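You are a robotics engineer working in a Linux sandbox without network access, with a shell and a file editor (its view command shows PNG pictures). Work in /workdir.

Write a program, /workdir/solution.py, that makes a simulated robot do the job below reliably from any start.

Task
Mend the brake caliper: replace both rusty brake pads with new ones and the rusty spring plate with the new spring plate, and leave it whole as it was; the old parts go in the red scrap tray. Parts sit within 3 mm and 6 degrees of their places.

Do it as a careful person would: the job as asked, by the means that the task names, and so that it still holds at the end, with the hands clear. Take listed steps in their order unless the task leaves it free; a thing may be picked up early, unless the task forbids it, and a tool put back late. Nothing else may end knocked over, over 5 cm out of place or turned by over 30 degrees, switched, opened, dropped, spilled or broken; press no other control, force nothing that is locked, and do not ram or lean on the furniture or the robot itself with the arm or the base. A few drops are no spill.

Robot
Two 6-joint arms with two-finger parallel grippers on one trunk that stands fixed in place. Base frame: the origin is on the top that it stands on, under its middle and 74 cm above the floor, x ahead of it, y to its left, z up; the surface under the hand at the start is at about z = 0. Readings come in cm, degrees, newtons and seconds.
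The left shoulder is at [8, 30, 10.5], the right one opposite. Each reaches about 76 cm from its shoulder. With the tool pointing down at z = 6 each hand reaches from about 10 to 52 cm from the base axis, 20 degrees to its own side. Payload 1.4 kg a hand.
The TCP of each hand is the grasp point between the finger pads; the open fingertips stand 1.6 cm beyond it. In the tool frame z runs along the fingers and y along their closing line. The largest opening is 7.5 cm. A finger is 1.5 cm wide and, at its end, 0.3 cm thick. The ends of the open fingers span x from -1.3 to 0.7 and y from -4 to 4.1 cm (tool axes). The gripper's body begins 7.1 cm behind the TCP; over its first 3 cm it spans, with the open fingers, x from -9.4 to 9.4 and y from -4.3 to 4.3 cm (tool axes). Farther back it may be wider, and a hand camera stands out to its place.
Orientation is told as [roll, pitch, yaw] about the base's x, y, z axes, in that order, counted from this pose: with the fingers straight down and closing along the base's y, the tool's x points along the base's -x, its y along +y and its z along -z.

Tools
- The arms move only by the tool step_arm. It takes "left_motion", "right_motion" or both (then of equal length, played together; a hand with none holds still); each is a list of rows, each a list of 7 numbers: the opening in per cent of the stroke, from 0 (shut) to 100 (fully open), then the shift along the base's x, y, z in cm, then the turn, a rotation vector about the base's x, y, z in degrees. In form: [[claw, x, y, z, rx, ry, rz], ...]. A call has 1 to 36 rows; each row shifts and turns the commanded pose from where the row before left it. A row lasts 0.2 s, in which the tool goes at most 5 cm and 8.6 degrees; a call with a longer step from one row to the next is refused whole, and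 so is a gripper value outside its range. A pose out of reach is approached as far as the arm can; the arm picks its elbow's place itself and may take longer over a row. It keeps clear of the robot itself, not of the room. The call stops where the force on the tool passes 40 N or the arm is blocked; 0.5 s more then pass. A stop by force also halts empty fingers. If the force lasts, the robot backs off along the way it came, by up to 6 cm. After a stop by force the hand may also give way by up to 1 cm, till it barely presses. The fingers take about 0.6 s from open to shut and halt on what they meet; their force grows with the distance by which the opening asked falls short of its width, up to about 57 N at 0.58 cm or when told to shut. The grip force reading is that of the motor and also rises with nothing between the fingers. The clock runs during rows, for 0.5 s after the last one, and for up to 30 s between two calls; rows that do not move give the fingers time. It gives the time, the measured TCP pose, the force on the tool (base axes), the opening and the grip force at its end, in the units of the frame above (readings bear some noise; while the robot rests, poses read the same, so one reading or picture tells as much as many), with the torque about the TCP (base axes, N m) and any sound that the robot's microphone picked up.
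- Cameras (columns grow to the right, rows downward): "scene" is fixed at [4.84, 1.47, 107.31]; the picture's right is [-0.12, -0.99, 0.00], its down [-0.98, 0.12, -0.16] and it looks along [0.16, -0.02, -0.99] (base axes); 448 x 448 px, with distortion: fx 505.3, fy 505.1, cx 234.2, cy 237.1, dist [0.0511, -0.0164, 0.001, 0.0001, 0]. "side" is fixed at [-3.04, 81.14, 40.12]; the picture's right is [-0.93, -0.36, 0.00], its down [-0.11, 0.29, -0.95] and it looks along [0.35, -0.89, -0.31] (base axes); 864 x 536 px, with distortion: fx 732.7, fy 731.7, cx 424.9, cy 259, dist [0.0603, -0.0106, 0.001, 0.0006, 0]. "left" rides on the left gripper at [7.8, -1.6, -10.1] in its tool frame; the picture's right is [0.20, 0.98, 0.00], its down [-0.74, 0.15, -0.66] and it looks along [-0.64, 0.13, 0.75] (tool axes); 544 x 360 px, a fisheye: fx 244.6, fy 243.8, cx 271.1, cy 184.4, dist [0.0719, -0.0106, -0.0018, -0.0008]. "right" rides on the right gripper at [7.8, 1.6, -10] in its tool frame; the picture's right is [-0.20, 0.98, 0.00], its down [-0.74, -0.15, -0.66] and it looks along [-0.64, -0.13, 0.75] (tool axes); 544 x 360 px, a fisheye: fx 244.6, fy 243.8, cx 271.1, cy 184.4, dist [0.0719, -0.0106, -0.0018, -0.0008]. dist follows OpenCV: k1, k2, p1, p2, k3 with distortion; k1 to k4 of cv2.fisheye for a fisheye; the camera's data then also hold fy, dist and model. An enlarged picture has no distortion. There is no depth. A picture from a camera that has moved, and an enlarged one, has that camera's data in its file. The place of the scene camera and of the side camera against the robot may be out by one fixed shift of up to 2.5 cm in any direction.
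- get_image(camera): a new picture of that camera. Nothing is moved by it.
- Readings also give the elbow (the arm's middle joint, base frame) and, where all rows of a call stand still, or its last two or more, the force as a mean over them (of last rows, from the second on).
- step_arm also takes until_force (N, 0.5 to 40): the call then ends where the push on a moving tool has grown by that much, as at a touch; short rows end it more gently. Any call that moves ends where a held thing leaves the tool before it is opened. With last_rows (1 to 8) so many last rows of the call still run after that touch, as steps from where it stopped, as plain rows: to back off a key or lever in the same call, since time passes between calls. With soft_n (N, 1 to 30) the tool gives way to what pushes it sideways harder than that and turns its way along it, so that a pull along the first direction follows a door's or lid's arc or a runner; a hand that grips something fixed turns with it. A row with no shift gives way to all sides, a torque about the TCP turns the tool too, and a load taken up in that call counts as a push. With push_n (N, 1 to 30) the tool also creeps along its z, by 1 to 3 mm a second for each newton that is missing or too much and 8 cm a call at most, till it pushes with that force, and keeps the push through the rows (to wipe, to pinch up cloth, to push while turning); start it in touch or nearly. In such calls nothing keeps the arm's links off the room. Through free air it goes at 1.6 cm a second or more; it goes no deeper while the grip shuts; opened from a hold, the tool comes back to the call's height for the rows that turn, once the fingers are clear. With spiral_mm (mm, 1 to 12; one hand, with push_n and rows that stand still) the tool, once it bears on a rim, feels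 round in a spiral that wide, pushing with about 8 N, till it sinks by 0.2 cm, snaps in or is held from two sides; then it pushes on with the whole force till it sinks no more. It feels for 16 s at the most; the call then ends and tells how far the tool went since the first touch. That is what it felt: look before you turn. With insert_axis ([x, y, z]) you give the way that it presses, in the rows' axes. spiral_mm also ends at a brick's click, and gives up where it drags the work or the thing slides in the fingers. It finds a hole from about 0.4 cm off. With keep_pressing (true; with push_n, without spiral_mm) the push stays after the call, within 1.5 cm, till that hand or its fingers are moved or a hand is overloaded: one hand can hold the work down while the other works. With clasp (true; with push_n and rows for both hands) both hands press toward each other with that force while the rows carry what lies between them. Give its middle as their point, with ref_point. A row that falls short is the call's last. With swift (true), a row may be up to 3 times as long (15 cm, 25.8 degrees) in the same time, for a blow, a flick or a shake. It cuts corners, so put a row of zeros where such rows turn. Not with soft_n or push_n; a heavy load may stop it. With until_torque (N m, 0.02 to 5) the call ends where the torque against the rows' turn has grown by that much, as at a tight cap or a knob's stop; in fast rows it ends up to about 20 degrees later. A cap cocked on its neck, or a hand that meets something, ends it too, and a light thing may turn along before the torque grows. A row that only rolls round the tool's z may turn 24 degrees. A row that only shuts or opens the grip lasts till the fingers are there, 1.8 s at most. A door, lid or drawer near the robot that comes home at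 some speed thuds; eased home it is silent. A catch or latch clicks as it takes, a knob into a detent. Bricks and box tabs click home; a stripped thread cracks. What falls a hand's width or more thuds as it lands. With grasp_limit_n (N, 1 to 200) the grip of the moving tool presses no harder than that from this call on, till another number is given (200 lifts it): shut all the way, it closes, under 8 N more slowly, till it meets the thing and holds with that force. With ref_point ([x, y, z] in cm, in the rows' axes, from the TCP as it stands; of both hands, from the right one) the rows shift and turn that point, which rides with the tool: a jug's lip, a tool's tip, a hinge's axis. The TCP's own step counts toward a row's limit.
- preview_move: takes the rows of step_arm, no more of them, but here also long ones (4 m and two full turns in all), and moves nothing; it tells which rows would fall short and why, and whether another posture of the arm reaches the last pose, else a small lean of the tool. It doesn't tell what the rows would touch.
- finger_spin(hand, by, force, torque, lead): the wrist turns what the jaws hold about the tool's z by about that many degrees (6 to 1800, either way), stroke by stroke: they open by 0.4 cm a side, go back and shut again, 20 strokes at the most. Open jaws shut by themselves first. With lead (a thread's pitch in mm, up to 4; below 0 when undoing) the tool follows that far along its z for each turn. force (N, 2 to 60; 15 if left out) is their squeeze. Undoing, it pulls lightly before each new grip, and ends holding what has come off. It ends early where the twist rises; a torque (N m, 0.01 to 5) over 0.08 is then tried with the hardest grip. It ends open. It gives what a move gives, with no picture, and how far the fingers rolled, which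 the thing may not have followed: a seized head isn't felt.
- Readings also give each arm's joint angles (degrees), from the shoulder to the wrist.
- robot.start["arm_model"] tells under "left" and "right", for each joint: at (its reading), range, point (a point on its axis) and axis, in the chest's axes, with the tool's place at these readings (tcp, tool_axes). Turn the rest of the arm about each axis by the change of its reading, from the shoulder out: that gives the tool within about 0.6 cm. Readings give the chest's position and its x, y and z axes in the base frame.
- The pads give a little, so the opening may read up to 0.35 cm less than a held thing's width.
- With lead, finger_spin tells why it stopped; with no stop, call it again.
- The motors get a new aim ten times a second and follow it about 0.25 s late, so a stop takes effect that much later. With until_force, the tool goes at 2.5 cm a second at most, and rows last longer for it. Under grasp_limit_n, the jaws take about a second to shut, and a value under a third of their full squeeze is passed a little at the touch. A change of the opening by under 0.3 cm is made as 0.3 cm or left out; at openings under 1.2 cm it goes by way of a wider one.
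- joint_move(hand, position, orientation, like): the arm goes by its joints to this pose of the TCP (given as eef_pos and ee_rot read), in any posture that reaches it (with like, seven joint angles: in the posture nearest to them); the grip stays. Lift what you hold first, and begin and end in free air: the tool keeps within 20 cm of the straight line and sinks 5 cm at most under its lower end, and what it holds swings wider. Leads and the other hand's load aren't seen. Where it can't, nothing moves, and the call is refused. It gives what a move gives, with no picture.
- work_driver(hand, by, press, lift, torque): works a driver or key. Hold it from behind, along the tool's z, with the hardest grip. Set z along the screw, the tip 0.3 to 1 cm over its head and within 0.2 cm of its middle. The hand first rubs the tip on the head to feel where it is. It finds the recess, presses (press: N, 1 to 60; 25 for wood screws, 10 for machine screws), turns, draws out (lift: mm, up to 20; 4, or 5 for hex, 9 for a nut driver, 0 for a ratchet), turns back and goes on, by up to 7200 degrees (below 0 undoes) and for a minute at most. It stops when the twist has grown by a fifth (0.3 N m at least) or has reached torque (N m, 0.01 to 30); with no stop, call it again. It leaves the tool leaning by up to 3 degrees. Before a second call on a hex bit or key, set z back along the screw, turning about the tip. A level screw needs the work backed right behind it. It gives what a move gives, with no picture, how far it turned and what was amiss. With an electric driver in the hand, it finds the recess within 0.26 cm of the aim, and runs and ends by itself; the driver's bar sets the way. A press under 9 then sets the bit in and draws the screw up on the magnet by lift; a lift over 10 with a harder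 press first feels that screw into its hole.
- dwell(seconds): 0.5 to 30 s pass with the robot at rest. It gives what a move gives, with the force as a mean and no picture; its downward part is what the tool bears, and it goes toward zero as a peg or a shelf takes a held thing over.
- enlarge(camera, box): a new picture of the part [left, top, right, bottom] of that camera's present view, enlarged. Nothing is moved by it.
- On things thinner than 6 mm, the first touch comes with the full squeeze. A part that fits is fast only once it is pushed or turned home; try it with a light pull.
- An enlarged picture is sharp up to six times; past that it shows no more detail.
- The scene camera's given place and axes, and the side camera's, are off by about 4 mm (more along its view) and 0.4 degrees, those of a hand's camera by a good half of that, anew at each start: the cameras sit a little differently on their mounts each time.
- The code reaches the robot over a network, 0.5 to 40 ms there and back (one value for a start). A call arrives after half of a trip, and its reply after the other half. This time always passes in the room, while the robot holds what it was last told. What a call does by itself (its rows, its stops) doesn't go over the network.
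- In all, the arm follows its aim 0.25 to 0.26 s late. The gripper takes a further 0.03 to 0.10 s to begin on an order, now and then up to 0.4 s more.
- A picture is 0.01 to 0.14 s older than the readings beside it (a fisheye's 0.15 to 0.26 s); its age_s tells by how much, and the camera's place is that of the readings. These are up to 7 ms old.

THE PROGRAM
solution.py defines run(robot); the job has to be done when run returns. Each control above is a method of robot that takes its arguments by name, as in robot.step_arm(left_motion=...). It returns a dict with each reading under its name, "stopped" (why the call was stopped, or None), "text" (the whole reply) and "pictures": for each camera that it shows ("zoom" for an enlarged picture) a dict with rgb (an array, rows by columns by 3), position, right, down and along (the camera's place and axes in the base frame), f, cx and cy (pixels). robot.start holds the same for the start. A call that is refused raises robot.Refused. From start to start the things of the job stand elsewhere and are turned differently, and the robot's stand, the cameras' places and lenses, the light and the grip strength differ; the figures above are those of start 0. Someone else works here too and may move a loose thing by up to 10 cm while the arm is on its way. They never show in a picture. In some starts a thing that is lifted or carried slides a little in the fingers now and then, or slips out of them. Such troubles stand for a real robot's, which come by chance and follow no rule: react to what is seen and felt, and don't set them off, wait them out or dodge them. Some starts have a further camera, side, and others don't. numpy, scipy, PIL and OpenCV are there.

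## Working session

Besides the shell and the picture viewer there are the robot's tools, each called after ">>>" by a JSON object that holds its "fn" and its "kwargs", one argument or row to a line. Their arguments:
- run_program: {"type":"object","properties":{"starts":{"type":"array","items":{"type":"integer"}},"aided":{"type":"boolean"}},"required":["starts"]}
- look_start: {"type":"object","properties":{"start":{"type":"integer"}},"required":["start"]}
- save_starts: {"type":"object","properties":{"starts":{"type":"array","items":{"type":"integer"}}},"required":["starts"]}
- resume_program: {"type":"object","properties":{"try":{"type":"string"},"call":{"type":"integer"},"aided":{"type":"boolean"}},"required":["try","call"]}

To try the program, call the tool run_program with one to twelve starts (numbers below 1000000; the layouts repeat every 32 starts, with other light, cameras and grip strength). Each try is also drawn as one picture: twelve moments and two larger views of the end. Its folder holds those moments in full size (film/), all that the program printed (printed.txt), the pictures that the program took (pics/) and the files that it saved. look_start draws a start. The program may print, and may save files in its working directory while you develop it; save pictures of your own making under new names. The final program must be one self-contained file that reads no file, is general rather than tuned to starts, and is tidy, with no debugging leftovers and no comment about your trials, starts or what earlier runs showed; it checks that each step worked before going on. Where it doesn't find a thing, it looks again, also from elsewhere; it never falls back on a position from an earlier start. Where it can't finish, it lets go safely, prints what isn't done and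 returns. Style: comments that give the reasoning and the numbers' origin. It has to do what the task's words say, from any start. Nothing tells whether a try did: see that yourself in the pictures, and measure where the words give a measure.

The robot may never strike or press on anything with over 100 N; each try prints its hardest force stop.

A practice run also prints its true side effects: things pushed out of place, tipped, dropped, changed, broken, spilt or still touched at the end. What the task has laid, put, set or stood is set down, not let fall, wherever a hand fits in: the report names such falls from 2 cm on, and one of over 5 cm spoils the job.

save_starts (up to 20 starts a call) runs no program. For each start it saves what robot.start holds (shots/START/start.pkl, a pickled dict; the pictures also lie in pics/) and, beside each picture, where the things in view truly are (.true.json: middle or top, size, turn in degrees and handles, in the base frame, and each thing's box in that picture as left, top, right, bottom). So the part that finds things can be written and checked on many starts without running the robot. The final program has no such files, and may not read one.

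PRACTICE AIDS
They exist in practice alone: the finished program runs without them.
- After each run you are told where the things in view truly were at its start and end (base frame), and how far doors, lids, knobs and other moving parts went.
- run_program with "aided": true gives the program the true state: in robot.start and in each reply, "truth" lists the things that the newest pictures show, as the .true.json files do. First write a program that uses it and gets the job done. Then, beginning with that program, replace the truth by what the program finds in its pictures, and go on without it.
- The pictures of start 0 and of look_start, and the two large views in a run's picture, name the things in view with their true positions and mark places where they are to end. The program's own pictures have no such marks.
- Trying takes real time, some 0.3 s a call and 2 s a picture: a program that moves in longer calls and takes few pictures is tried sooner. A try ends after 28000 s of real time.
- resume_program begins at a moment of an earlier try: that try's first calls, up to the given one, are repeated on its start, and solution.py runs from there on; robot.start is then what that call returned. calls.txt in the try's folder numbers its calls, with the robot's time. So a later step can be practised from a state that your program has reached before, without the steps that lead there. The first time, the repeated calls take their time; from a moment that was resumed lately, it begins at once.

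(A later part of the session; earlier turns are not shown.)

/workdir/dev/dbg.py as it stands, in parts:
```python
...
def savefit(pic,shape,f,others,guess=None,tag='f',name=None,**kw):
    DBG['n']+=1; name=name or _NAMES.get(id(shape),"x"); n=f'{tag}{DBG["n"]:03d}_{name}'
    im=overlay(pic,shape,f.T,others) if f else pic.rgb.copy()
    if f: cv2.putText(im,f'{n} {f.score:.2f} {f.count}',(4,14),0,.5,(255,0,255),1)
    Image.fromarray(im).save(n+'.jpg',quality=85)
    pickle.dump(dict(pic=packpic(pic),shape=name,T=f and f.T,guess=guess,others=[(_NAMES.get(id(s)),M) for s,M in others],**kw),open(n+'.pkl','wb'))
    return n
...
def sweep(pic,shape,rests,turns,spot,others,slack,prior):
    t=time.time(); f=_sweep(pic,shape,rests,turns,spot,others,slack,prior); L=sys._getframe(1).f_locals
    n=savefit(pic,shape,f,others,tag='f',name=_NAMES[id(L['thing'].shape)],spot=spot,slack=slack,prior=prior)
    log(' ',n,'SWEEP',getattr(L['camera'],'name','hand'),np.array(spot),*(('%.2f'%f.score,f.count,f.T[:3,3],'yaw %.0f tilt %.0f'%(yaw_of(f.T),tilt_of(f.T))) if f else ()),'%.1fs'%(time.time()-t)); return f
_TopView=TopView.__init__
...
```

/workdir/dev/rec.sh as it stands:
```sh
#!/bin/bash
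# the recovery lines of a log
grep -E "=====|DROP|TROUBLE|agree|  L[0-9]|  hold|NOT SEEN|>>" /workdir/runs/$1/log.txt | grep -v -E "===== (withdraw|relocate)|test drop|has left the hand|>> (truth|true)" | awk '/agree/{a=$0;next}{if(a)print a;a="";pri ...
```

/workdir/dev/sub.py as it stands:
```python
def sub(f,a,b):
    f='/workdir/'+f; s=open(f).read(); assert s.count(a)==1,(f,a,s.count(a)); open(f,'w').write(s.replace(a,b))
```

>>> {"fn": "run_program", "kwargs": {
  "starts": [5,28,30,3,15,22,20,14],
  "aided": true
}}

```text
start 5: the program crashed; ended at 211 s after 112 calls; force stops 0; side effects: none; picture: runs/028_start5/film.png
truly, at the start (base frame, cm): new blue brake pad middle [30.9, 22.7, 4.8], turned -92.0 degrees; new blue brake pad middle [31.0, 28.3, 4.8], turned 88.0 degrees; new spring plate middle [15.8, 7.2, 1.7], turned -12.0 degrees; pad pin middle [27.7, 6.1, 8.4], turned -90.0 degrees; pad pin middle [35.3, 6.1, 8.4], turned -90.0 degrees; rusty brake pad middle [31.5, 5.2, 7.2], turned -90.0 degrees; rusty brake pad middle [31.5, 8.8, 7.2], turned 90.0 degrees; rusty spring plate middle [31.5, 7.0, 8.9], turned -90.0 degrees; red scrap tray inside top [35.0, -24.5, 0.4], turned -90.0 degrees; red scrap tray middle [35.0, -24.5, 1.8], turned -90.0 degrees; pad holder middle [31.0, 25.5, 1.2], turned -92.0 degrees; caliper brush middle [62.9, -35.5, 1.9], turned -81.0 degrees; leaflet middle [59.7, 9.5, 13.3], turned -93.0 degrees; caliper cleaner aerosol middle [67.0, 62.0, 10.0], turned -82.0 degrees
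truly, at the end (base frame, cm): new blue brake pad middle [30.9, 22.7, 4.8], turned -92.0 degrees; new blue brake pad middle [31.0, 28.3, 4.8], turned 88.0 degrees; new spring plate middle [15.8, 7.2, 1.7], turned -12.0 degrees; pad pin middle [30.6, -1.5, 1.3], turned -15.0 degrees; pad pin middle [35.3, 6.1, 8.4], turned -90.0 degrees; rusty brake pad middle [31.5, 5.2, 7.2], turned -90.0 degrees; rusty brake pad middle [31.5, 8.8, 7.2], turned 90.0 degrees; rusty spring plate middle [31.5, 7.0, 8.9], turned -90.0 degrees; red scrap tray inside top [35.0, -24.5, 0.4], turned -90.0 degrees; pad holder middle [31.0, 25.5, 1.2], turned -92.0 degrees; red scrap tray middle [35.0, -24.5, 1.8], turned -90.0 degrees; leaflet middle [59.7, 9.5, 13.3], turned -93.0 degrees
DROP pin #98
TROUBLE test drop @sail,play,play,send #99
TROUBLE the part has left the hand @play,play,send,send #100
Traceback (most recent call last):
  File "solution.py", line 2315, in run
    def run(robot): DBG['t0']=time.time(); _run(_Counted(robot))
                                           ~~~~^^^^^^^^^^^^^^^^^
  File "solution.py", line 2186, in run
    job.persist(step, part)
    ~~~~~~~~~~~^^^^^^^^^^^^
  File "solution.py", line 2360, in persist
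    return _persist2(self,step,part,*a)
  File "solution.py", line 2320, in persist
    return _persist(self,step,part,*a)
  File "solution.py", line 2140, in persist
    self.relocate(part, patient=attempt < 4)
    ~~~~~~~~~~~~~^^^^^^^^^^^^^^^^^^^^^^^^^^^
  File "solution.py", line 2300, in g
    r=f(self,*a,**k)
  File "solution.py", line 2124, in relocate
    T = part.alike(self.find(part), self.seat(part))
                   ~~~~~~~~~^^^^^^
  File "solution.py", line 1617, in find
    score, T = Hunt(looks, part).best(spot, likely) if len(looks) > 1 else (0, None)
               ~~~~~~~~~~~~~~~~~~~~~~^^^^^^^^^^^^^^
  File "solution.py", line 2341, in best
    t=time.time(); s,T2=_best(self,spot,likely); L,shape=self.looks,self.part.shape
                        ~~~~~^^^^^^^^^^^^^^^^^^
  File "solution.py", line 1392, in best
    fit = sweep(look.pic, shape, self.part.rests, 360, p[:2], look.known, 5, [1, 1, 0.5, 3, 3, 6])
  File "solution.py", line 2252, in sweep
    n=savefit(pic,shape,f,others,tag='f',name=_NAMES[id(L['thing'].shape)],spot=spot,slack=slack,prior=prior)
                                                        ~^^^^^^^^^
KeyError: "local variable ''thing'' is not defined"

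start 28: the program crashed; ended at 457 s after 243 calls; force stops 0; side effects: bp old spring was dropped, not set down; picture: runs/028_start28/film.png
truly, at the start (base frame, cm): new blue brake pad middle [23.4, 29.0, 4.8], turned -97.0 degrees; new blue brake pad middle [24.1, 34.5, 4.8], turned 83.0 degrees; new spring plate middle [29.6, 46.3, 1.7], turned 1.0 degrees; pad pin middle [27.7, 6.1, 8.4], turned -90.0 degrees; pad pin middle [35.3, 6.1, 8.4], turned -90.0 degrees; rusty brake pad middle [31.5, 5.2, 7.2], turned -90.0 degrees; rusty brake pad middle [31.5, 8.8, 7.2], turned 90.0 degrees; rusty spring plate middle [31.5, 7.0, 8.9], turned -90.0 degrees; red scrap tray inside top [35.0, -24.5, 0.4], turned -90.0 degrees; red scrap tray middle [35.0, -24.5, 1.8], turned -90.0 degrees; leaflet middle [55.0, 20.2, 13.3], turned -93.0 degrees; pad holder middle [23.8, 31.8, 1.2], turned -97.0 degrees; caliper brush middle [62.9, -35.5, 1.9], turned -81.0 degrees; pad paste tub middle [66.0, 49.0, 2.8], turned -102.0 degrees; caliper cleaner aerosol middle [67.0, 62.0, 10.0], turned -82.0 degrees
truly, at the end (base frame, cm): new blue brake pad middle [23.4, 29.0, 4.8], turned -97.0 degrees; new blue brake pad middle [24.1, 34.5, 4.8], turned 83.0 degrees; new spring plate middle [29.6, 46.3, 1.7], turned 1.0 degrees; pad pin middle [22.3, -1.3, 0.5], turned 6.0 degrees; pad pin middle [13.3, 6.7, 0.5], turned -169.0 degrees; rusty brake pad middle [41.1, 4.3, 4.3], turned 174.0 degrees; rusty brake pad middle [31.5, 8.8, 7.2], turned 90.0 degrees; rusty spring plate middle [34.9, -27.4, 1.8], turned 120.0 degrees; red scrap tray inside top [35.0, -24.7, 0.4], turned -90.0 degrees; red scrap tray middle [35.0, -24.7, 1.8], turned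 -90.0 degrees; leaflet middle [55.0, 20.2, 13.3], turned -93.0 degrees; pad holder middle [23.8, 31.8, 1.2], turned -97.0 degrees; caliper brush middle [62.9, -35.5, 1.9], turned -81.0 degrees
lay,send #92
TROUBLE the part has left the hand @play,play,send,send #93
DROP pin #133
TROUBLE test drop @sail,play,play,send #134
TROUBLE the part has left the hand @play,play,send,send #135
DROP rusty spring plate #163
TROUBLE test drop @sail,play,play,send #164
TROUBLE the part has left the hand @play,play,send,send #165
TROUBLE there is no room to reach the rusty spring plate @pick,handhold,handhold,first #178
TROUBLE there is no room to reach the rusty spring plate @pick,handhold,handhold,first #188
TROUBLE there is no room to reach the rusty spring plate @pick,handhold,handhold,first #198
DROP rusty pad #229
TROUBLE test drop @sail,play,play,send #230
TROUBLE the part has left the hand @play,play,send,send #231
Traceback (most recent call last):
  File "solution.py", line 2315, in run
    def run(robot): DBG['t0']=time.time(); _run(_Counted(robot))
                                           ~~~~^^^^^^^^^^^^^^^^^
  File "solution.py", line 2186, in run
    job.persist(step, part)
    ~~~~~~~~~~~^^^^^^^^^^^^
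  File "solution.py", line 2360, in persist
    return _persist2(self,step,part,*a)
  File "solution.py", line 2320, in persist
    return _persist(self,step,part,*a)
  File "solution.py", line 2140, in persist
    self.relocate(part, patient=attempt < 4)
    ~~~~~~~~~~~~~^^^^^^^^^^^^^^^^^^^^^^^^^^^
  File "solution.py", line 2300, in g
    r=f(self,*a,**k)
  File "solution.py", line 2124, in relocate
    T = part.alike(self.find(part), self.seat(part))
                   ~~~~~~~~~^^^^^^
  File "solution.py", line 1617, in find
    score, T = Hunt(looks, part).best(spot, likely) if len(looks) > 1 else (0, None)
               ~~~~~~~~~~~~~~~~~~~~~~^^^^^^^^^^^^^^
  File "solution.py", line 2341, in best
    t=time.time(); s,T2=_best(self,spot,likely); L,shape=self.looks,self.part.shape
                        ~~~~~^^^^^^^^^^^^^^^^^^
  File "solution.py", line 1392, in best
    fit = sweep(look.pic, shape, self.part.rests, 360, p[:2], look.known, 5, [1, 1, 0.5, 3, 3, 6])
  File "solution.py", line 2252, in sweep
    n=savefit(pic,shape,f,others,tag='f',name=_NAMES[id(L['thing'].shape)],spot=spot,slack=slack,prior=prior)
                                                        ~^^^^^^^^^
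KeyError: "local variable ''thing'' is not defined"

start 30: the program ran to its end; ended at 403 s after 174 calls; force stops 0; side effects: none; picture: runs/028_start30/film.png
truly, at the start (base frame, cm): new blue brake pad middle [40.3, 22.8, 4.8], turned -92.0 degrees; new blue brake pad middle [40.5, 28.4, 4.8], turned 88.0 degrees; new spring plate middle [16.5, 21.5, 1.7], turned -143.0 degrees; pad pin middle [27.7, 6.1, 8.4], turned -90.0 degrees; pad pin middle [35.3, 6.1, 8.4], turned -90.0 degrees; rusty brake pad middle [31.5, 5.2, 7.2], turned -90.0 degrees; rusty brake pad middle [31.5, 8.8, 7.2], turned 90.0 degrees; rusty spring plate middle [31.5, 7.0, 8.9], turned -90.0 degrees; red scrap tray inside top [35.0, -24.5, 0.4], turned -90.0 degrees; pad holder middle [40.4, 25.6, 1.2], turned -92.0 degrees; red scrap tray middle [35.0, -24.5, 1.8], turned -90.0 degrees; caliper brush middle [62.9, -35.5, 1.9], turned -81.0 degrees; leaflet middle [60.3, 9.3, 13.3], turned -86.0 degrees; pad paste tub middle [66.0, 49.0, 2.8], turned -102.0 degrees; caliper cleaner aerosol middle [67.0, 62.0, 10.0], turned -82.0 degrees
truly, at the end (base frame, cm): new blue brake pad middle [40.3, 22.8, 4.8], turned -92.0 degrees; new blue brake pad middle [40.5, 28.4, 4.8], turned 88.0 degrees; new spring plate middle [16.5, 21.5, 1.7], turned -143.0 degrees; pad pin middle [41.7, 15.2, 0.5], turned 180.0 degrees; pad pin middle [35.3, 6.1, 8.4], turned -90.0 degrees; rusty brake pad middle [31.5, 5.2, 7.2], turned -90.0 degrees; rusty brake pad middle [31.5, 8.8, 7.2], turned 90.0 degrees; rusty spring plate middle [31.5, 7.0, 8.9], turned -90.0 degrees; red scrap tray inside top [35.0, -24.5, 0.4], turned -90.0 degrees; red scrap tray middle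 [35.0, -24.5, 1.8], turned -90.0 degrees; pad holder middle [40.4, 25.6, 1.2], turned -92.0 degrees
DROP pin #99
TROUBLE test drop @sail,play,play,send #100
TROUBLE the part has left the hand @play,play,send,send #101
TROUBLE there is no room to reach the pin @pick,handhold,handhold,first #113
TROUBLE there is no room to reach the pin @pick,handhold,handhold,first #123
TROUBLE there is no room to reach the pin @pick,handhold,handhold,first #133
TROUBLE there is no room to reach the pin @pick,handhold,handhold,first #143
TROUBLE there is no room to reach the pin @pick,handhold,handhold,first #153
TROUBLE there is no room to reach the pin @pick,handhold,handhold,first #163
TROUBLE there is no room to reach the pin @pick,handhold,handhold,first #173
Gave up: there is no room to reach the pin.
Not done: take out a pin, take out a pin, scrap a rusty spring plate, scrap a rusty pad, scrap a rusty pad, fit a new pad, fit a new pad, fit a new spring plate, put back a pin, put back a pin.

start 3: the program crashed; ended at 672 s after 424 calls; force stops 0; side effects: none; picture: runs/028_start3/film.png
truly, at the start (base frame, cm): new blue brake pad middle [19.8, -22.5, 4.8], turned -84.0 degrees; new blue brake pad middle [19.3, -16.9, 4.8], turned 96.0 degrees; new spring plate middle [17.9, 0.6, 1.7], turned 151.0 degrees; pad pin middle [36.5, -25.6, 8.4], turned -45.0 degrees; pad pin middle [41.8, -20.2, 8.4], turned -45.0 degrees; rusty brake pad middle [39.8, -23.6, 7.2], turned -45.0 degrees; rusty brake pad middle [37.2, -21.0, 7.2], turned 135.0 degrees; rusty spring plate middle [38.5, -22.3, 8.9], turned -45.0 degrees; red scrap tray inside top [63.3, -42.1, 0.4], turned -45.0 degrees; pad paste tub middle [33.2, 31.8, 2.8], turned -57.0 degrees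; caliper cleaner aerosol middle [24.7, 41.7, 10.0], turned -37.0 degrees; pad holder middle [19.6, -19.7, 1.2], turned -84.0 degrees; red scrap tray middle [63.3, -42.1, 1.8], turned -45.0 degrees; leaflet middle [59.7, -0.8, 13.3], turned -48.0 degrees
truly, at the end (base frame, cm): new blue brake pad middle [25.9, -28.3, 2.2], turned 95.0 degrees; new blue brake pad middle [19.8, -18.4, 4.8], turned 94.0 degrees; new spring plate middle [17.9, 0.6, 1.7], turned 151.0 degrees; pad pin middle [27.9, -3.1, 0.5], turned -28.0 degrees; pad pin middle [30.9, -38.9, 0.5], turned 60.0 degrees; rusty brake pad middle [70.3, -40.8, 1.2], turned -46.0 degrees; rusty brake pad middle [63.7, -50.4, 1.2], turned 134.0 degrees; rusty spring plate middle [56.0, -42.4, 2.1], turned -45.0 degrees; red scrap tray inside top [63.3, -42.1, 0.4], turned -45.0 degrees; pad holder middle [20.1, -21.2, 1.2], turned -85.0 degrees; caliper cleaner aerosol middle [24.7, 41.7, 10.0], turned -37.0 degrees; pad paste tub middle [33.2, 31.8, 2.8], turned -57.0 degrees
OP rusty spring plate #225
TROUBLE test drop @sail,play,play,send #226
TROUBLE the part has left the hand @play,play,send,send #227
DROP rusty pad #286
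TROUBLE test drop @sail,play,play,send #287
TROUBLE the part has left the hand @play,play,send,send #288
TROUBLE the hand is caught @scrap,g,pick,lift #312
DROP rusty pad #348
TROUBLE test drop @sail,play,play,send #349
TROUBLE the part has left the hand @play,play,send,send #350
TROUBLE no free way was found @persist,g,fit_pad,go #403
TROUBLE no free way was found @persist,g,fit_pad,go #406
TROUBLE no free way was found @persist,g,fit_pad,go #409
DROP new pad #412
TROUBLE test drop @sail,play,play,send #413
TROUBLE the part has left the hand @play,play,send,send #414
Traceback (most recent call last):
  File "solution.py", line 2315, in run
    def run(robot): DBG['t0']=time.time(); _run(_Counted(robot))
                                           ~~~~^^^^^^^^^^^^^^^^^
  File "solution.py", line 2186, in run
    job.persist(step, part)
    ~~~~~~~~~~~^^^^^^^^^^^^
  File "solution.py", line 2360, in persist
    return _persist2(self,step,part,*a)
  File "solution.py", line 2320, in persist
    return _persist(self,step,part,*a)
  File "solution.py", line 2140, in persist
    self.relocate(part, patient=attempt < 4)
    ~~~~~~~~~~~~~^^^^^^^^^^^^^^^^^^^^^^^^^^^
  File "solution.py", line 2300, in g
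    r=f(self,*a,**k)
  File "solution.py", line 2124, in relocate
    T = part.alike(self.find(part), self.seat(part))
                   ~~~~~~~~~^^^^^^
  File "solution.py", line 1617, in find
    score, T = Hunt(looks, part).best(spot, likely) if len(looks) > 1 else (0, None)
               ~~~~~~~~~~~~~~~~~~~~~~^^^^^^^^^^^^^^
  File "solution.py", line 2341, in best
    t=time.time(); s,T2=_best(self,spot,likely); L,shape=self.looks,self.part.shape
                        ~~~~~^^^^^^^^^^^^^^^^^^
  File "solution.py", line 1392, in best
    fit = sweep(look.pic, shape, self.part.rests, 360, p[:2], look.known, 5, [1, 1, 0.5, 3, 3, 6])
  File "solution.py", line 2252, in sweep
    n=savefit(pic,shape,f,others,tag='f',name=_NAMES[id(L['thing'].shape)],spot=spot,slack=slack,prior=prior)
                                                        ~^^^^^^^^^
KeyError: "local variable ''thing'' is not defined"

start 15: the program crashed; ended at 196 s after 110 calls; force stops 0; side effects: none; picture: runs/028_start15/film.png
truly, at the start (base frame, cm): new blue brake pad middle [33.5, 27.2, 4.8], turned -84.0 degrees; new blue brake pad middle [32.8, 32.8, 4.8], turned 96.0 degrees; new spring plate middle [16.3, 19.7, 1.7], turned 169.0 degrees; pad pin middle [27.7, 6.1, 8.4], turned -90.0 degrees; pad pin middle [35.3, 6.1, 8.4], turned -90.0 degrees; rusty brake pad middle [31.5, 5.2, 7.2], turned -90.0 degrees; rusty brake pad middle [31.5, 8.8, 7.2], turned 90.0 degrees; rusty spring plate middle [31.5, 7.0, 8.9], turned -90.0 degrees; red scrap tray inside top [35.0, -24.5, 0.4], turned -90.0 degrees; pad holder middle [33.2, 30.0, 1.2], turned -84.0 degrees; red scrap tray middle [35.0, -24.5, 1.8], turned -90.0 degrees; caliper brush middle [62.9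, -35.5, 1.9], turned -81.0 degrees; leaflet middle [59.9, 3.1, 13.3], turned -86.0 degrees; pad paste tub middle [66.0, 49.0, 2.8], turned -102.0 degrees; caliper cleaner aerosol middle [67.0, 62.0, 10.0], turned -82.0 degrees
truly, at the end (base frame, cm): new blue brake pad middle [33.5, 27.2, 4.8], turned -84.0 degrees; new blue brake pad middle [32.8, 32.8, 4.8], turned 96.0 degrees; new spring plate middle [16.3, 19.7, 1.7], turned 169.0 degrees; pad pin middle [45.4, 6.0, 0.5], turned -174.0 degrees; pad pin middle [35.3, 6.1, 8.4], turned -90.0 degrees; rusty brake pad middle [31.5, 5.2, 7.2], turned -90.0 degrees; rusty brake pad middle [31.5, 8.8, 7.2], turned 90.0 degrees; rusty spring plate middle [31.5, 7.0, 8.9], turned -90.0 degrees; red scrap tray inside top [35.0, -24.5, 0.4], turned -90.0 degrees; pad holder middle [33.2, 30.0, 1.2], turned -84.0 degrees; leaflet middle [59.9, 3.1, 13.3], turned -86.0 degrees; red scrap tray middle [35.0, -24.5, 1.8], turned -90.0 degrees; pad paste tub middle [66.0, 49.0, 2.8], turned -102.0 degrees
DROP pin #96
TROUBLE test drop @sail,play,play,send #97
TROUBLE the part has left the hand @play,play,send,send #98
Traceback (most recent call last):
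  File "solution.py", line 2315, in run
    def run(robot): DBG['t0']=time.time(); _run(_Counted(robot))
                                           ~~~~^^^^^^^^^^^^^^^^^
  File "solution.py", line 2186, in run
    job.persist(step, part)
    ~~~~~~~~~~~^^^^^^^^^^^^
  File "solution.py", line 2360, in persist
    return _persist2(self,step,part,*a)
  File "solution.py", line 2320, in persist
    return _persist(self,step,part,*a)
  File "solution.py", line 2140, in persist
    self.relocate(part, patient=attempt < 4)
    ~~~~~~~~~~~~~^^^^^^^^^^^^^^^^^^^^^^^^^^^
  File "solution.py", line 2300, in g
    r=f(self,*a,**k)
  File "solution.py", line 2124, in relocate
    T = part.alike(self.find(part), self.seat(part))
                   ~~~~~~~~~^^^^^^
  File "solution.py", line 1617, in find
    score, T = Hunt(looks, part).best(spot, likely) if len(looks) > 1 else (0, None)
               ~~~~~~~~~~~~~~~~~~~~~~^^^^^^^^^^^^^^
  File "solution.py", line 2341, in best
    t=time.time(); s,T2=_best(self,spot,likely); L,shape=self.looks,self.part.shape
                        ~~~~~^^^^^^^^^^^^^^^^^^
  File "solution.py", line 1392, in best
    fit = sweep(look.pic, shape, self.part.rests, 360, p[:2], look.known, 5, [1, 1, 0.5, 3, 3, 6])
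  File "solution.py", line 2252, in sweep
    n=savefit(pic,shape,f,others,tag='f',name=_NAMES[id(L['thing'].shape)],spot=spot,slack=slack,prior=prior)
                                                        ~^^^^^^^^^
KeyError: "local variable ''thing'' is not defined"

start 22: the program crashed; ended at 704 s after 485 calls; force stops 0; side effects: none; picture: runs/028_start22/film.png
truly, at the start (base frame, cm): new blue brake pad middle [35.9, 22.3, 4.8], turned -71.0 degrees; new blue brake pad middle [34.0, 27.6, 4.8], turned 109.0 degrees; new spring plate middle [21.4, 34.3, 1.7], turned -180.0 degrees; pad pin middle [27.7, 6.1, 8.4], turned -90.0 degrees; pad pin middle [35.3, 6.1, 8.4], turned -90.0 degrees; rusty brake pad middle [31.5, 5.2, 7.2], turned -90.0 degrees; rusty brake pad middle [31.5, 8.8, 7.2], turned 90.0 degrees; rusty spring plate middle [31.5, 7.0, 8.9], turned -90.0 degrees; red scrap tray inside top [35.0, -24.5, 0.4], turned -90.0 degrees; pad holder middle [35.0, 24.9, 1.2], turned -71.0 degrees; red scrap tray middle [35.0, -24.5, 1.8], turned -90.0 degrees; leaflet middle [57.7, 16.2, 13.3], turned -103.0 degrees; caliper brush middle [62.9, -35.5, 1.9], turned -81.0 degrees; pad paste tub middle [66.0, 49.0, 2.8], turned -102.0 degrees; caliper cleaner aerosol middle [67.0, 62.0, 10.0], turned -82.0 degrees
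truly, at the end (base frame, cm): new blue brake pad middle [31.5, 5.2, 7.2], turned -90.0 degrees; new blue brake pad middle [31.5, 8.8, 7.2], turned 90.0 degrees; new spring plate middle [27.6, 60.4, 1.4], turned 31.0 degrees; pad pin middle [36.2, 42.7, 0.5], turned 103.0 degrees; pad pin middle [9.0, 54.4, 0.5], turned -7.0 degrees; rusty brake pad middle [40.4, -30.4, 1.2], turned -94.0 degrees; rusty brake pad middle [29.3, -28.7, 1.2], turned -94.0 degrees; rusty spring plate middle [29.6, -17.5, 2.1], turned -90.0 degrees; red scrap tray inside top [35.0, -24.8, 0.4], turned -90.0 degrees; pad holder middle [35.0, 24.9, 1.2], turned -71.0 degrees; red scrap tray middle [35.0, -24.8, 1.8], turned -90.0 degrees; leaflet middle [57.7, 16.2, 13.3], turned -103.0 degrees
DROP pin #98
TROUBLE test drop @sail,play,play,send #99
TROUBLE the part has left the hand @play,play,send,send #100
DROP pin #161
TROUBLE test drop @sail,play,play,send #162
TROUBLE the part has left the hand @play,play,send,send #163
DROP rusty pad #248
TROUBLE test drop @lift,play,play,send #249
TROUBLE the part has left the hand @play,play,send,send #250
DROP rusty pad #315
TROUBLE test drop @sail,play,play,send #316
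TROUBLE the part has left the hand @play,play,send,send #317
DROP new spring plate #470
TROUBLE test drop @sail,play,play,send #471
TROUBLE the part has left the hand @play,play,send,send #472
Traceback (most recent call last):
  File "solution.py", line 2315, in run
    def run(robot): DBG['t0']=time.time(); _run(_Counted(robot))
                                           ~~~~^^^^^^^^^^^^^^^^^
  File "solution.py", line 2186, in run
    job.persist(step, part)
    ~~~~~~~~~~~^^^^^^^^^^^^
  File "solution.py", line 2360, in persist
    return _persist2(self,step,part,*a)
  File "solution.py", line 2320, in persist
    return _persist(self,step,part,*a)
  File "solution.py", line 2140, in persist
    self.relocate(part, patient=attempt < 4)
    ~~~~~~~~~~~~~^^^^^^^^^^^^^^^^^^^^^^^^^^^
  File "solution.py", line 2300, in g
    r=f(self,*a,**k)
  File "solution.py", line 2124, in relocate
    T = part.alike(self.find(part), self.seat(part))
                   ~~~~~~~~~^^^^^^
  File "solution.py", line 1617, in find
    score, T = Hunt(looks, part).best(spot, likely) if len(looks) > 1 else (0, None)
               ~~~~~~~~~~~~~~~~~~~~~~^^^^^^^^^^^^^^
  File "solution.py", line 2341, in best
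    t=time.time(); s,T2=_best(self,spot,likely); L,shape=self.looks,self.part.shape
                        ~~~~~^^^^^^^^^^^^^^^^^^
  File "solution.py", line 1392, in best
    fit = sweep(look.pic, shape, self.part.rests, 360, p[:2], look.known, 5, [1, 1, 0.5, 3, 3, 6])
  File "solution.py", line 2252, in sweep
    n=savefit(pic,shape,f,others,tag='f',name=_NAMES[id(L['thing'].shape)],spot=spot,slack=slack,prior=prior)
                                                        ~^^^^^^^^^
KeyError: "local variable ''thing'' is not defined"

start 20: the program crashed; ended at 202 s after 107 calls; force stops 0; side effects: none; picture: runs/028_start20/film.png
truly, at the start (base frame, cm): new blue brake pad middle [14.9, -7.2, 4.8], turned -7.0 degrees; new blue brake pad middle [9.4, -6.5, 4.8], turned 173.0 degrees; new spring plate middle [42.9, 3.1, 1.7], turned -113.0 degrees; pad pin middle [29.4, -11.4, 8.4], turned -45.0 degrees; pad pin middle [34.8, -6.1, 8.4], turned -45.0 degrees; rusty brake pad middle [32.8, -9.4, 7.2], turned -45.0 degrees; rusty brake pad middle [30.2, -6.8, 7.2], turned 135.0 degrees; rusty spring plate middle [31.5, -8.1, 8.9], turned -45.0 degrees; red scrap tray inside top [56.2, -27.9, 0.4], turned -45.0 degrees; red scrap tray middle [56.2, -27.9, 1.8], turned -45.0 degrees; pad paste tub middle [26.2, 46.0, 2.8], turned -57.0 degrees; caliper cleaner aerosol middle [17.7, 55.9, 10.0], turned -37.0 degrees; leaflet middle [57.0, 10.9, 13.3], turned -43.0 degrees; pad holder middle [12.1, -6.9, 1.2], turned -7.0 degrees
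truly, at the end (base frame, cm): new blue brake pad middle [14.9, -7.2, 4.8], turned -7.0 degrees; new blue brake pad middle [9.4, -6.5, 4.8], turned 173.0 degrees; new spring plate middle [42.9, 3.1, 1.7], turned -113.0 degrees; pad pin middle [37.6, -16.0, 1.1], turned -159.0 degrees; pad pin middle [34.8, -6.1, 8.4], turned -45.0 degrees; rusty brake pad middle [32.8, -9.4, 7.2], turned -45.0 degrees; rusty brake pad middle [30.2, -6.8, 7.2], turned 135.0 degrees; rusty spring plate middle [31.5, -8.1, 8.9], turned -45.0 degrees; red scrap tray inside top [56.2, -27.9, 0.4], turned -45.0 degrees; caliper cleaner aerosol middle [17.7, 55.9, 10.0], turned -37.0 degrees; pad paste tub middle [26.2, 46.0, 2.8], turned -57.0 degrees; pad holder middle [12.1, -6.9, 1.2], turned -7.0 degrees; red scrap tray middle [56.2, -27.9, 1.8], turned -45.0 degrees; leaflet middle [57.0, 10.9, 13.3], turned -43.0 degrees
TROUBLE the move was stopped: stopped in row 1 (right hand): the held thing left the tool; the commanded pose is now the measured one @play,play,send,send #95
TROUBLE the part has left the hand @play,play,send,send #96
Traceback (most recent call last):
  File "solution.py", line 2315, in run
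    def run(robot): DBG['t0']=time.time(); _run(_Counted(robot))
                                           ~~~~^^^^^^^^^^^^^^^^^
  File "solution.py", line 2186, in run
    job.persist(step, part)
    ~~~~~~~~~~~^^^^^^^^^^^^
  File "solution.py", line 2360, in persist
    return _persist2(self,step,part,*a)
  File "solution.py", line 2320, in persist
    return _persist(self,step,part,*a)
  File "solution.py", line 2140, in persist
    self.relocate(part, patient=attempt < 4)
    ~~~~~~~~~~~~~^^^^^^^^^^^^^^^^^^^^^^^^^^^
  File "solution.py", line 2300, in g
    r=f(self,*a,**k)
  File "solution.py", line 2124, in relocate
    T = part.alike(self.find(part), self.seat(part))
                   ~~~~~~~~~^^^^^^
  File "solution.py", line 1617, in find
    score, T = Hunt(looks, part).best(spot, likely) if len(looks) > 1 else (0, None)
               ~~~~~~~~~~~~~~~~~~~~~~^^^^^^^^^^^^^^
  File "solution.py", line 2341, in best
    t=time.time(); s,T2=_best(self,spot,likely); L,shape=self.looks,self.part.shape
                        ~~~~~^^^^^^^^^^^^^^^^^^
  File "solution.py", line 1392, in best
    fit = sweep(look.pic, shape, self.part.rests, 360, p[:2], look.known, 5, [1, 1, 0.5, 3, 3, 6])
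  File "solution.py", line 2252, in sweep
    n=savefit(pic,shape,f,others,tag='f',name=_NAMES[id(L['thing'].shape)],spot=spot,slack=slack,prior=prior)
                                                        ~^^^^^^^^^
KeyError: "local variable ''thing'' is not defined"

start 14: the program crashed; ended at 207 s after 110 calls; force stops 0; side effects: none; picture: runs/028_start14/film.png
truly, at the start (base frame, cm): new blue brake pad middle [41.7, 21.4, 4.8], turned -89.0 degrees; new blue brake pad middle [41.6, 27.0, 4.8], turned 91.0 degrees; new spring plate middle [39.3, 37.1, 1.7], turned -71.0 degrees; pad pin middle [27.7, 6.1, 8.4], turned -90.0 degrees; pad pin middle [35.3, 6.1, 8.4], turned -90.0 degrees; rusty brake pad middle [31.5, 5.2, 7.2], turned -90.0 degrees; rusty brake pad middle [31.5, 8.8, 7.2], turned 90.0 degrees; rusty spring plate middle [31.5, 7.0, 8.9], turned -90.0 degrees; red scrap tray inside top [35.0, -24.5, 0.4], turned -90.0 degrees; pad holder middle [41.7, 24.2, 1.2], turned -89.0 degrees; red scrap tray middle [35.0, -24.5, 1.8], turned -90.0 degrees; caliper brush middle [62.9, -35.5, 1.9], turned -81.0 degrees; pad paste tub middle [66.0, 49.0, 2.8], turned -102.0 degrees; leaflet middle [61.5, 2.5, 13.3], turned -87.0 degrees; caliper cleaner aerosol middle [67.0, 62.0, 10.0], turned -82.0 degrees
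truly, at the end (base frame, cm): new blue brake pad middle [41.7, 21.4, 4.8], turned -89.0 degrees; new blue brake pad middle [41.6, 27.0, 4.8], turned 91.0 degrees; new spring plate middle [39.3, 37.1, 1.7], turned -71.0 degrees; pad pin middle [39.5, -8.6, 0.5], turned -118.0 degrees; pad pin middle [35.3, 6.1, 8.4], turned -90.0 degrees; rusty brake pad middle [31.5, 5.2, 7.2], turned -90.0 degrees; rusty brake pad middle [31.5, 8.8, 7.2], turned 90.0 degrees; rusty spring plate middle [31.5, 7.0, 8.9], turned -90.0 degrees; red scrap tray inside top [35.0, -24.5, 0.4], turned -90.0 degrees; pad holder middle [41.7, 24.2, 1.2], turned -89.0 degrees; leaflet middle [61.5, 2.5, 13.3], turned -87.0 degrees; red scrap tray middle [35.0, -24.5, 1.8], turned -90.0 degrees
DROP pin #96
TROUBLE test drop @sail,play,play,send #97
TROUBLE the part has left the hand @play,play,send,send #98
Traceback (most recent call last):
  File "solution.py", line 2315, in run
    def run(robot): DBG['t0']=time.time(); _run(_Counted(robot))
                                           ~~~~^^^^^^^^^^^^^^^^^
  File "solution.py", line 2186, in run
    job.persist(step, part)
    ~~~~~~~~~~~^^^^^^^^^^^^
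  File "solution.py", line 2360, in persist
    return _persist2(self,step,part,*a)
  File "solution.py", line 2320, in persist
    return _persist(self,step,part,*a)
  File "solution.py", line 2140, in persist
    self.relocate(part, patient=attempt < 4)
    ~~~~~~~~~~~~~^^^^^^^^^^^^^^^^^^^^^^^^^^^
  File "solution.py", line 2300, in g
    r=f(self,*a,**k)
  File "solution.py", line 2124, in relocate
    T = part.alike(self.find(part), self.seat(part))
                   ~~~~~~~~~^^^^^^
  File "solution.py", line 1617, in find
    score, T = Hunt(looks, part).best(spot, likely) if len(looks) > 1 else (0, None)
               ~~~~~~~~~~~~~~~~~~~~~~^^^^^^^^^^^^^^
  File "solution.py", line 2341, in best
    t=time.time(); s,T2=_best(self,spot,likely); L,shape=self.looks,self.part.shape
                        ~~~~~^^^^^^^^^^^^^^^^^^
  File "solution.py", line 1392, in best
    fit = sweep(look.pic, shape, self.part.rests, 360, p[:2], look.known, 5, [1, 1, 0.5, 3, 3, 6])
  File "solution.py", line 2252, in sweep
    n=savefit(pic,shape,f,others,tag='f',name=_NAMES[id(L['thing'].shape)],spot=spot,slack=slack,prior=prior)
                                                        ~^^^^^^^^^
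KeyError: "local variable ''thing'' is not defined"
```

```bash
cd /workdir && python3 - <<'E'
exec(open('dev/sub.py').read())
sub('dev/dbg.py','''L=sys._getframe(1).f_locals
    n=savefit(pic,shape,f,others,tag='f',''','''L=sys._getframe(1).f_locals
    if 'thing' not in L: return f
    n=savefit(pic,shape,f,others,tag='f',''')
E
for k in 30 28 3 22; do echo "--- $k"; dev/rec.sh 028_start$k 160 | grep -v -E "===== (pick|lay_down|seek|calib|remove|scrap)" | head -${N:-34}; done; ls runs/028_start30/L*.jpg runs/028_start28/L*.jpg
```

```text
--- 30
   >> heard: pop
  DROP pin #99
   >> heard: thud
  L041_PIN close [41.9  19.14 16.07] 3 truth [([41.7, 15.2, 0.5], 180.0, 87), ([35.3, 6.1, 8.4], -90.0, 90)]
     agree 0.59 [41.64 15.92  0.57] up [ 0.05 -0.89  0.45] apart 1.01 5s
TROUBLE there is no room to reach the pin @pick,handhold,handhold,first #113
  L043_PIN close [41.64 15.92  0.48] 3 truth [([41.7, 15.2, 0.5], 180.0, 87), ([35.3, 6.1, 8.4], -90.0, 90)]
     agree 0.62 [41.71 15.79  0.63] up [ 0.03  0.97 -0.22] apart 1.10 4s
TROUBLE there is no room to reach the pin @pick,handhold,handhold,first #123
  L045_PIN close [41.71 15.79  0.48] 3 truth [([41.7, 15.2, 0.5], 180.0, 87), ([35.3, 6.1, 8.4], -90.0, 90)]
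     agree 0.61 [41.66 15.81  0.85] up [-0.01  0.17  0.99] apart 1.09 4s
TROUBLE there is no room to reach the pin @pick,handhold,handhold,first #133
  L047_PIN close [41.66 15.81  0.48] 3 truth [([41.7, 15.2, 0.5], 180.0, 87), ([35.3, 6.1, 8.4], -90.0, 90)]
     agree 0.62 [41.69 15.81  0.73] up [ 0.02 -0.03  1.  ] apart 1.10 4s
TROUBLE there is no room to reach the pin @pick,handhold,handhold,first #143
  L049_PIN close [41.69 15.81  0.48] 3 truth [([41.7, 15.2, 0.5], 180.0, 87), ([35.3, 6.1, 8.4], -90.0, 90)]
     agree 0.61 [41.71 15.78  0.66] up [0.02 0.01 1.  ] apart 1.10 5s
TROUBLE there is no room to reach the pin @pick,handhold,handhold,first #153
  L051_PIN close [41.71 15.78  0.48] 3 truth [([41.7, 15.2, 0.5], 180.0, 87), ([35.3, 6.1, 8.4], -90.0, 90)]
     agree 0.62 [41.72 15.82  0.65] up [ 0.03 -0.94 -0.33] apart 1.10 5s
TROUBLE there is no room to reach the pin @pick,handhold,handhold,first #163
  L053_PIN close [41.72 15.82  0.48] 3 truth [([41.7, 15.2, 0.5], 180.0, 87), ([35.3, 6.1, 8.4], -90.0, 90)]
     agree 0.62 [41.7  15.82  0.74] up [0.01 0.07 1.  ] apart 1.10 4s
TROUBLE there is no room to reach the pin @pick,handhold,handhold,first #173
===== stand_back #173 516s
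--- 28
   >> heard: pop
  DROP pin #91
   >> heard: thud
  L030_PIN close [17.53  0.55 13.97] 3 truth [([22.3, -1.3, 0.5], 6.0, 87), ([35.3, 6.1, 8.4], -90.0, 90)]
     agree 0.67 [21.2  -1.73  0.62] up [ 0.03  1.   -0.03] apart 0.99 6s
   >> heard: pop
  DROP pin #133
  L036_PIN close [12.05  5.81  2.03] 3 truth [([22.3, -1.3, 0.5], 6.0, 87), ([13.3, 6.7, 0.5], -169.0, 88)]
     agree 0.68 [12.54  6.48  0.75] up [ 0.04 -0.14  0.99] apart 1.14 4s
  DROP rusty spring plate #163
   >> heard: thud
  L041_OLD_SPRING close [ 28.71 -17.62   7.72] 3 truth [([34.9, -27.3, 1.8], 120.0, 108)]
     agree 0.59 [ 33.61 -27.95   1.96] up [ 0.94 -0.   -0.34] apart 1.01 4s
TROUBLE there is no room to reach the rusty spring plate @pick,handhold,handhold,first #178
  L043_OLD_SPRING close [ 33.61 -27.95   1.78] 3 truth [([34.9, -27.3, 1.8], 120.0, 108)]
     agree 0.59 [ 33.72 -28.03   2.  ] up [ 0.94 -0.   -0.34] apart 0.99 6s
TROUBLE there is no room to reach the rusty spring plate @pick,handhold,handhold,first #188
  L045_OLD_SPRING close [ 33.72 -28.03   1.78] 3 truth [([34.9, -27.3, 1.8], 120.0, 108)]
     agree 0.58 [ 33.72 -28.02   1.99] up [ 0.94  0.   -0.34] apart 0.99 6s
TROUBLE there is no room to reach the rusty spring plate @pick,handhold,handhold,first #198
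  L047_OLD_SPRING close [ 33.72 -28.02   1.78] 3 truth [([34.9, -27.3, 1.8], 120.0, 108)]
     agree 0.60 [ 33.71 -28.07   1.93] up [ 0.94 -0.   -0.34] apart 1.00 6s
  DROP rusty pad #229
   >> heard: thud
  L051_OLD_PAD close [ 42.08 -17.93  20.59] 3 truth [([41.1, 4.3, 4.3], 174.0, 157), ([31.5, 8.8, 7.2], 90.0, 0)]
--- 3
   >> heard: pop
  DROP pin #102
   >> heard: thud
  L041_PIN close [ 42.66 -28.36  16.34] 3 truth [([44.4, -32.3, 1.1], -149.0, 95), ([41.8, -20.2, 8.4], -45.0, 90)]
     agree 0.64 [ 43.57 -32.45   1.25] up [-0.1   0.04  0.99] apart 0.93 6s
  hold wanted 1.26 tip [ 1.46  0.   -0.5 ] dir [ 0.12  0.   -0.99] world dir [ 0.02 -0.02 -1.  ] x [-0.74  0.67 -0.03] 0s
   >> heard: pop
  DROP pin #164
   >> heard: thud
  L048_PIN close [ 35.05 -37.24  14.24] 3 truth [([27.9, -3.1, 0.5], -28.0, 87), ([40.1, -33.1, 1.2], 72.0, 97)]
     agree 0.60 [ 39.08 -33.14   1.37] up [-0.11  0.76 -0.64] apart 0.70 4s
  hold wanted 1.26 tip [ 1.46  0.   -0.5 ] dir [ 0.12  0.   -0.99] world dir [ 0.01 -0.   -1.  ] x [-0.76  0.65 -0.01] 0s
  DROP rusty spring plate #225
   >> heard: thud
  L056_OLD_SPRING close [ 53.33 -41.11   7.72] 3 truth [([63.2, -41.5, 2.1], 24.0, 0)]
     agree 0.63 [ 62.31 -41.71   2.09] up [0. 0. 1.] apart 1.24 4s
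  hold makeshift 1.6 tip [0.35 0.   2.05] dir [ 0.71  0.   -0.71] world dir [ 0.65  0.29 -0.71] x [-0.65 -0.29 -0.71] 2s
  DROP rusty pad #286
  L065_OLD_PAD close [ 71.21 -42.63   8.97] 3 truth [([69.5, -41.4, 1.2], -8.0, 90), ([37.2, -21.0, 7.2], 135.0, 0)]
     agree 0.64 [ 68.61 -41.43   1.23] up [ 1.  0. -0.] apart 1.20 4s
  hold makeshift 2.4 tip [-0.53  0.    6.92] dir [-0.71  0.   -0.71] world dir [ 0.48 -0.52 -0.71] x [-0.48  0.52 -0.71] 1s
TROUBLE the hand is caught @scrap,g,pick,lift #312
  DROP rusty pad #348
  L074_OLD_PAD close [ 38.98 -22.    18.11] 3 truth [([70.3, -40.8, 1.2], -4.0, 90), ([37.2, -21.3, 9.3], 135.0, 48)]
     agree 0.58 [ 36.29 -21.4    9.25] up [ 0.04 -0.74  0.67] apart 0.62 12s
  hold wanted 0.5 tip [-0.25  0.    6.6 ] dir [ 0.   -0.26 -0.97] world dir [ 0.62  0.64 -0.46] x [-0.35 -0.3  -0.89] 0s
===== fit_pad new pad #390 820s
  hold makeshift 0.5 tip [-0.25  0.    6.6 ] dir [ 0.  0. -1.] world dir [ 0. -0. -1.] x [-0.99 -0.11 -0.  ] 1s
TROUBLE no free way was found @persist,g,fit_pad,go #403
===== fit_pad new pad #404 838s
TROUBLE no free way was found @persist,g,fit_pad,go #406
===== fit_pad new pad #407 841s
TROUBLE no free way was found @persist,g,fit_pad,go #409
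  DROP new pad #412
--- 22
   >> heard: pop
  DROP pin #98
   >> heard: thud
  L038_PIN close [40.25 31.26 16.31] 3 truth [([40.0, 26.1, 3.0], 118.0, 116), ([35.3, 6.1, 8.4], -90.0, 90)]
     agree 0.58 [39.65 25.66  3.06] up [-0.45  0.56 -0.7 ] apart 0.71 4s
  hold makeshift 1.26 tip [ 1.35  0.   -0.43] dir [ 0.5   0.   -0.87] world dir [ 0.05 -0.02 -1.  ] x [-0.95  0.3  -0.05] 2s
   >> heard: pop
  DROP pin #161
  L044_PIN close [34.56 -5.03  8.61] 3 truth [([36.2, 42.7, 0.5], 103.0, 87), ([35.8, -4.7, 1.0], -179.0, 94)]
     agree 0.62 [34.99 -5.37  1.19] up [-0.08  0.05  1.  ] apart 0.58 6s
  hold makeshift 1.26 tip [ 1.23  0.   -0.48] dir [ 0.26  0.   -0.97] world dir [ 0.   -0.18 -0.98] x [-0.01  0.98 -0.18] 1s
  DROP rusty pad #248
  L056_OLD_PAD close [30.99  4.44 14.1 ] 3 truth [([31.6, 5.2, 7.2], -90.0, 0), ([31.5, 8.8, 7.2], 90.0, 0)]
     agree 0.51 [30.95  4.62  7.14] up [-0.01 -0.    1.  ] apart 0.86 11s
  DROP rusty pad #315
   >> heard: thud
  L065_OLD_PAD close [ 33.79 -16.44  18.77] 3 truth [([40.4, -30.4, 1.2], -37.0, 90), ([40.3, -9.9, 2.0], 117.0, 72)]
     agree 0.63 [ 39.37 -10.61   2.14] up [ 0.95 -0.01  0.31] apart 1.16 4s
  hold makeshift 2.4 tip [-0.64  0.    7.3 ] dir [-0.97  0.    0.26] world dir [ 0.25 -0.48 -0.84] x [-0.37  0.75 -0.54] 1s
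===== fit_pad new pad #355 677s
  hold wanted 0.5 tip [-0.25  0.    6.6 ] dir [ 0.    0.34 -0.94] world dir [ 0.31  0.13 -0.94] x [-0.89 -0.29 -0.34] 0s
===== fit_pad new pad #394 728s
  hold wanted 0.5 tip [-0.25  0.    6.6 ] dir [ 0.   -0.34 -0.94] world dir [ 0.31  0.13 -0.94] x [-0.89 -0.29 -0.34] 0s
===== fit_spring new spring plate #432 773s
  hold makeshift 1.6 tip [ 0.13 -0.    1.92] dir [ 0.26 -0.   -0.97] world dir [-0.26 -0.01 -0.97] x [-0.97 -0.    0.26] 1s
  hold wanted 1.6 tip [0.  0.  1.9] dir [ 0.31  0.   -0.95] world dir [ 0.18  0.25 -0.95] x [-0.55 -0.77 -0.31] 0s
  DROP new spring plate #470
   >> heard: thud
  L089_NEW_SPRING close [21.31 50.99 17.29] 3 truth [([27.6, 60.4, 1.4], 31.0, 108)]
runs/028_start28/L030_PIN.jpg
runs/028_start28/L036_PIN.jpg
runs/028_start28/L041_OLD_SPRING.jpg
runs/028_start28/L043_OLD_SPRING.jpg
runs/028_start28/L045_OLD_SPRING.jpg
runs/028_start28/L047_OLD_SPRING.jpg
runs/028_start30/L041_PIN.jpg
runs/028_start30/L043_PIN.jpg
runs/028_start30/L045_PIN.jpg
runs/028_start30/L047_PIN.jpg
runs/028_start30/L049_PIN.jpg
runs/028_start30/L051_PIN.jpg
runs/028_start30/L053_PIN.jpg
```

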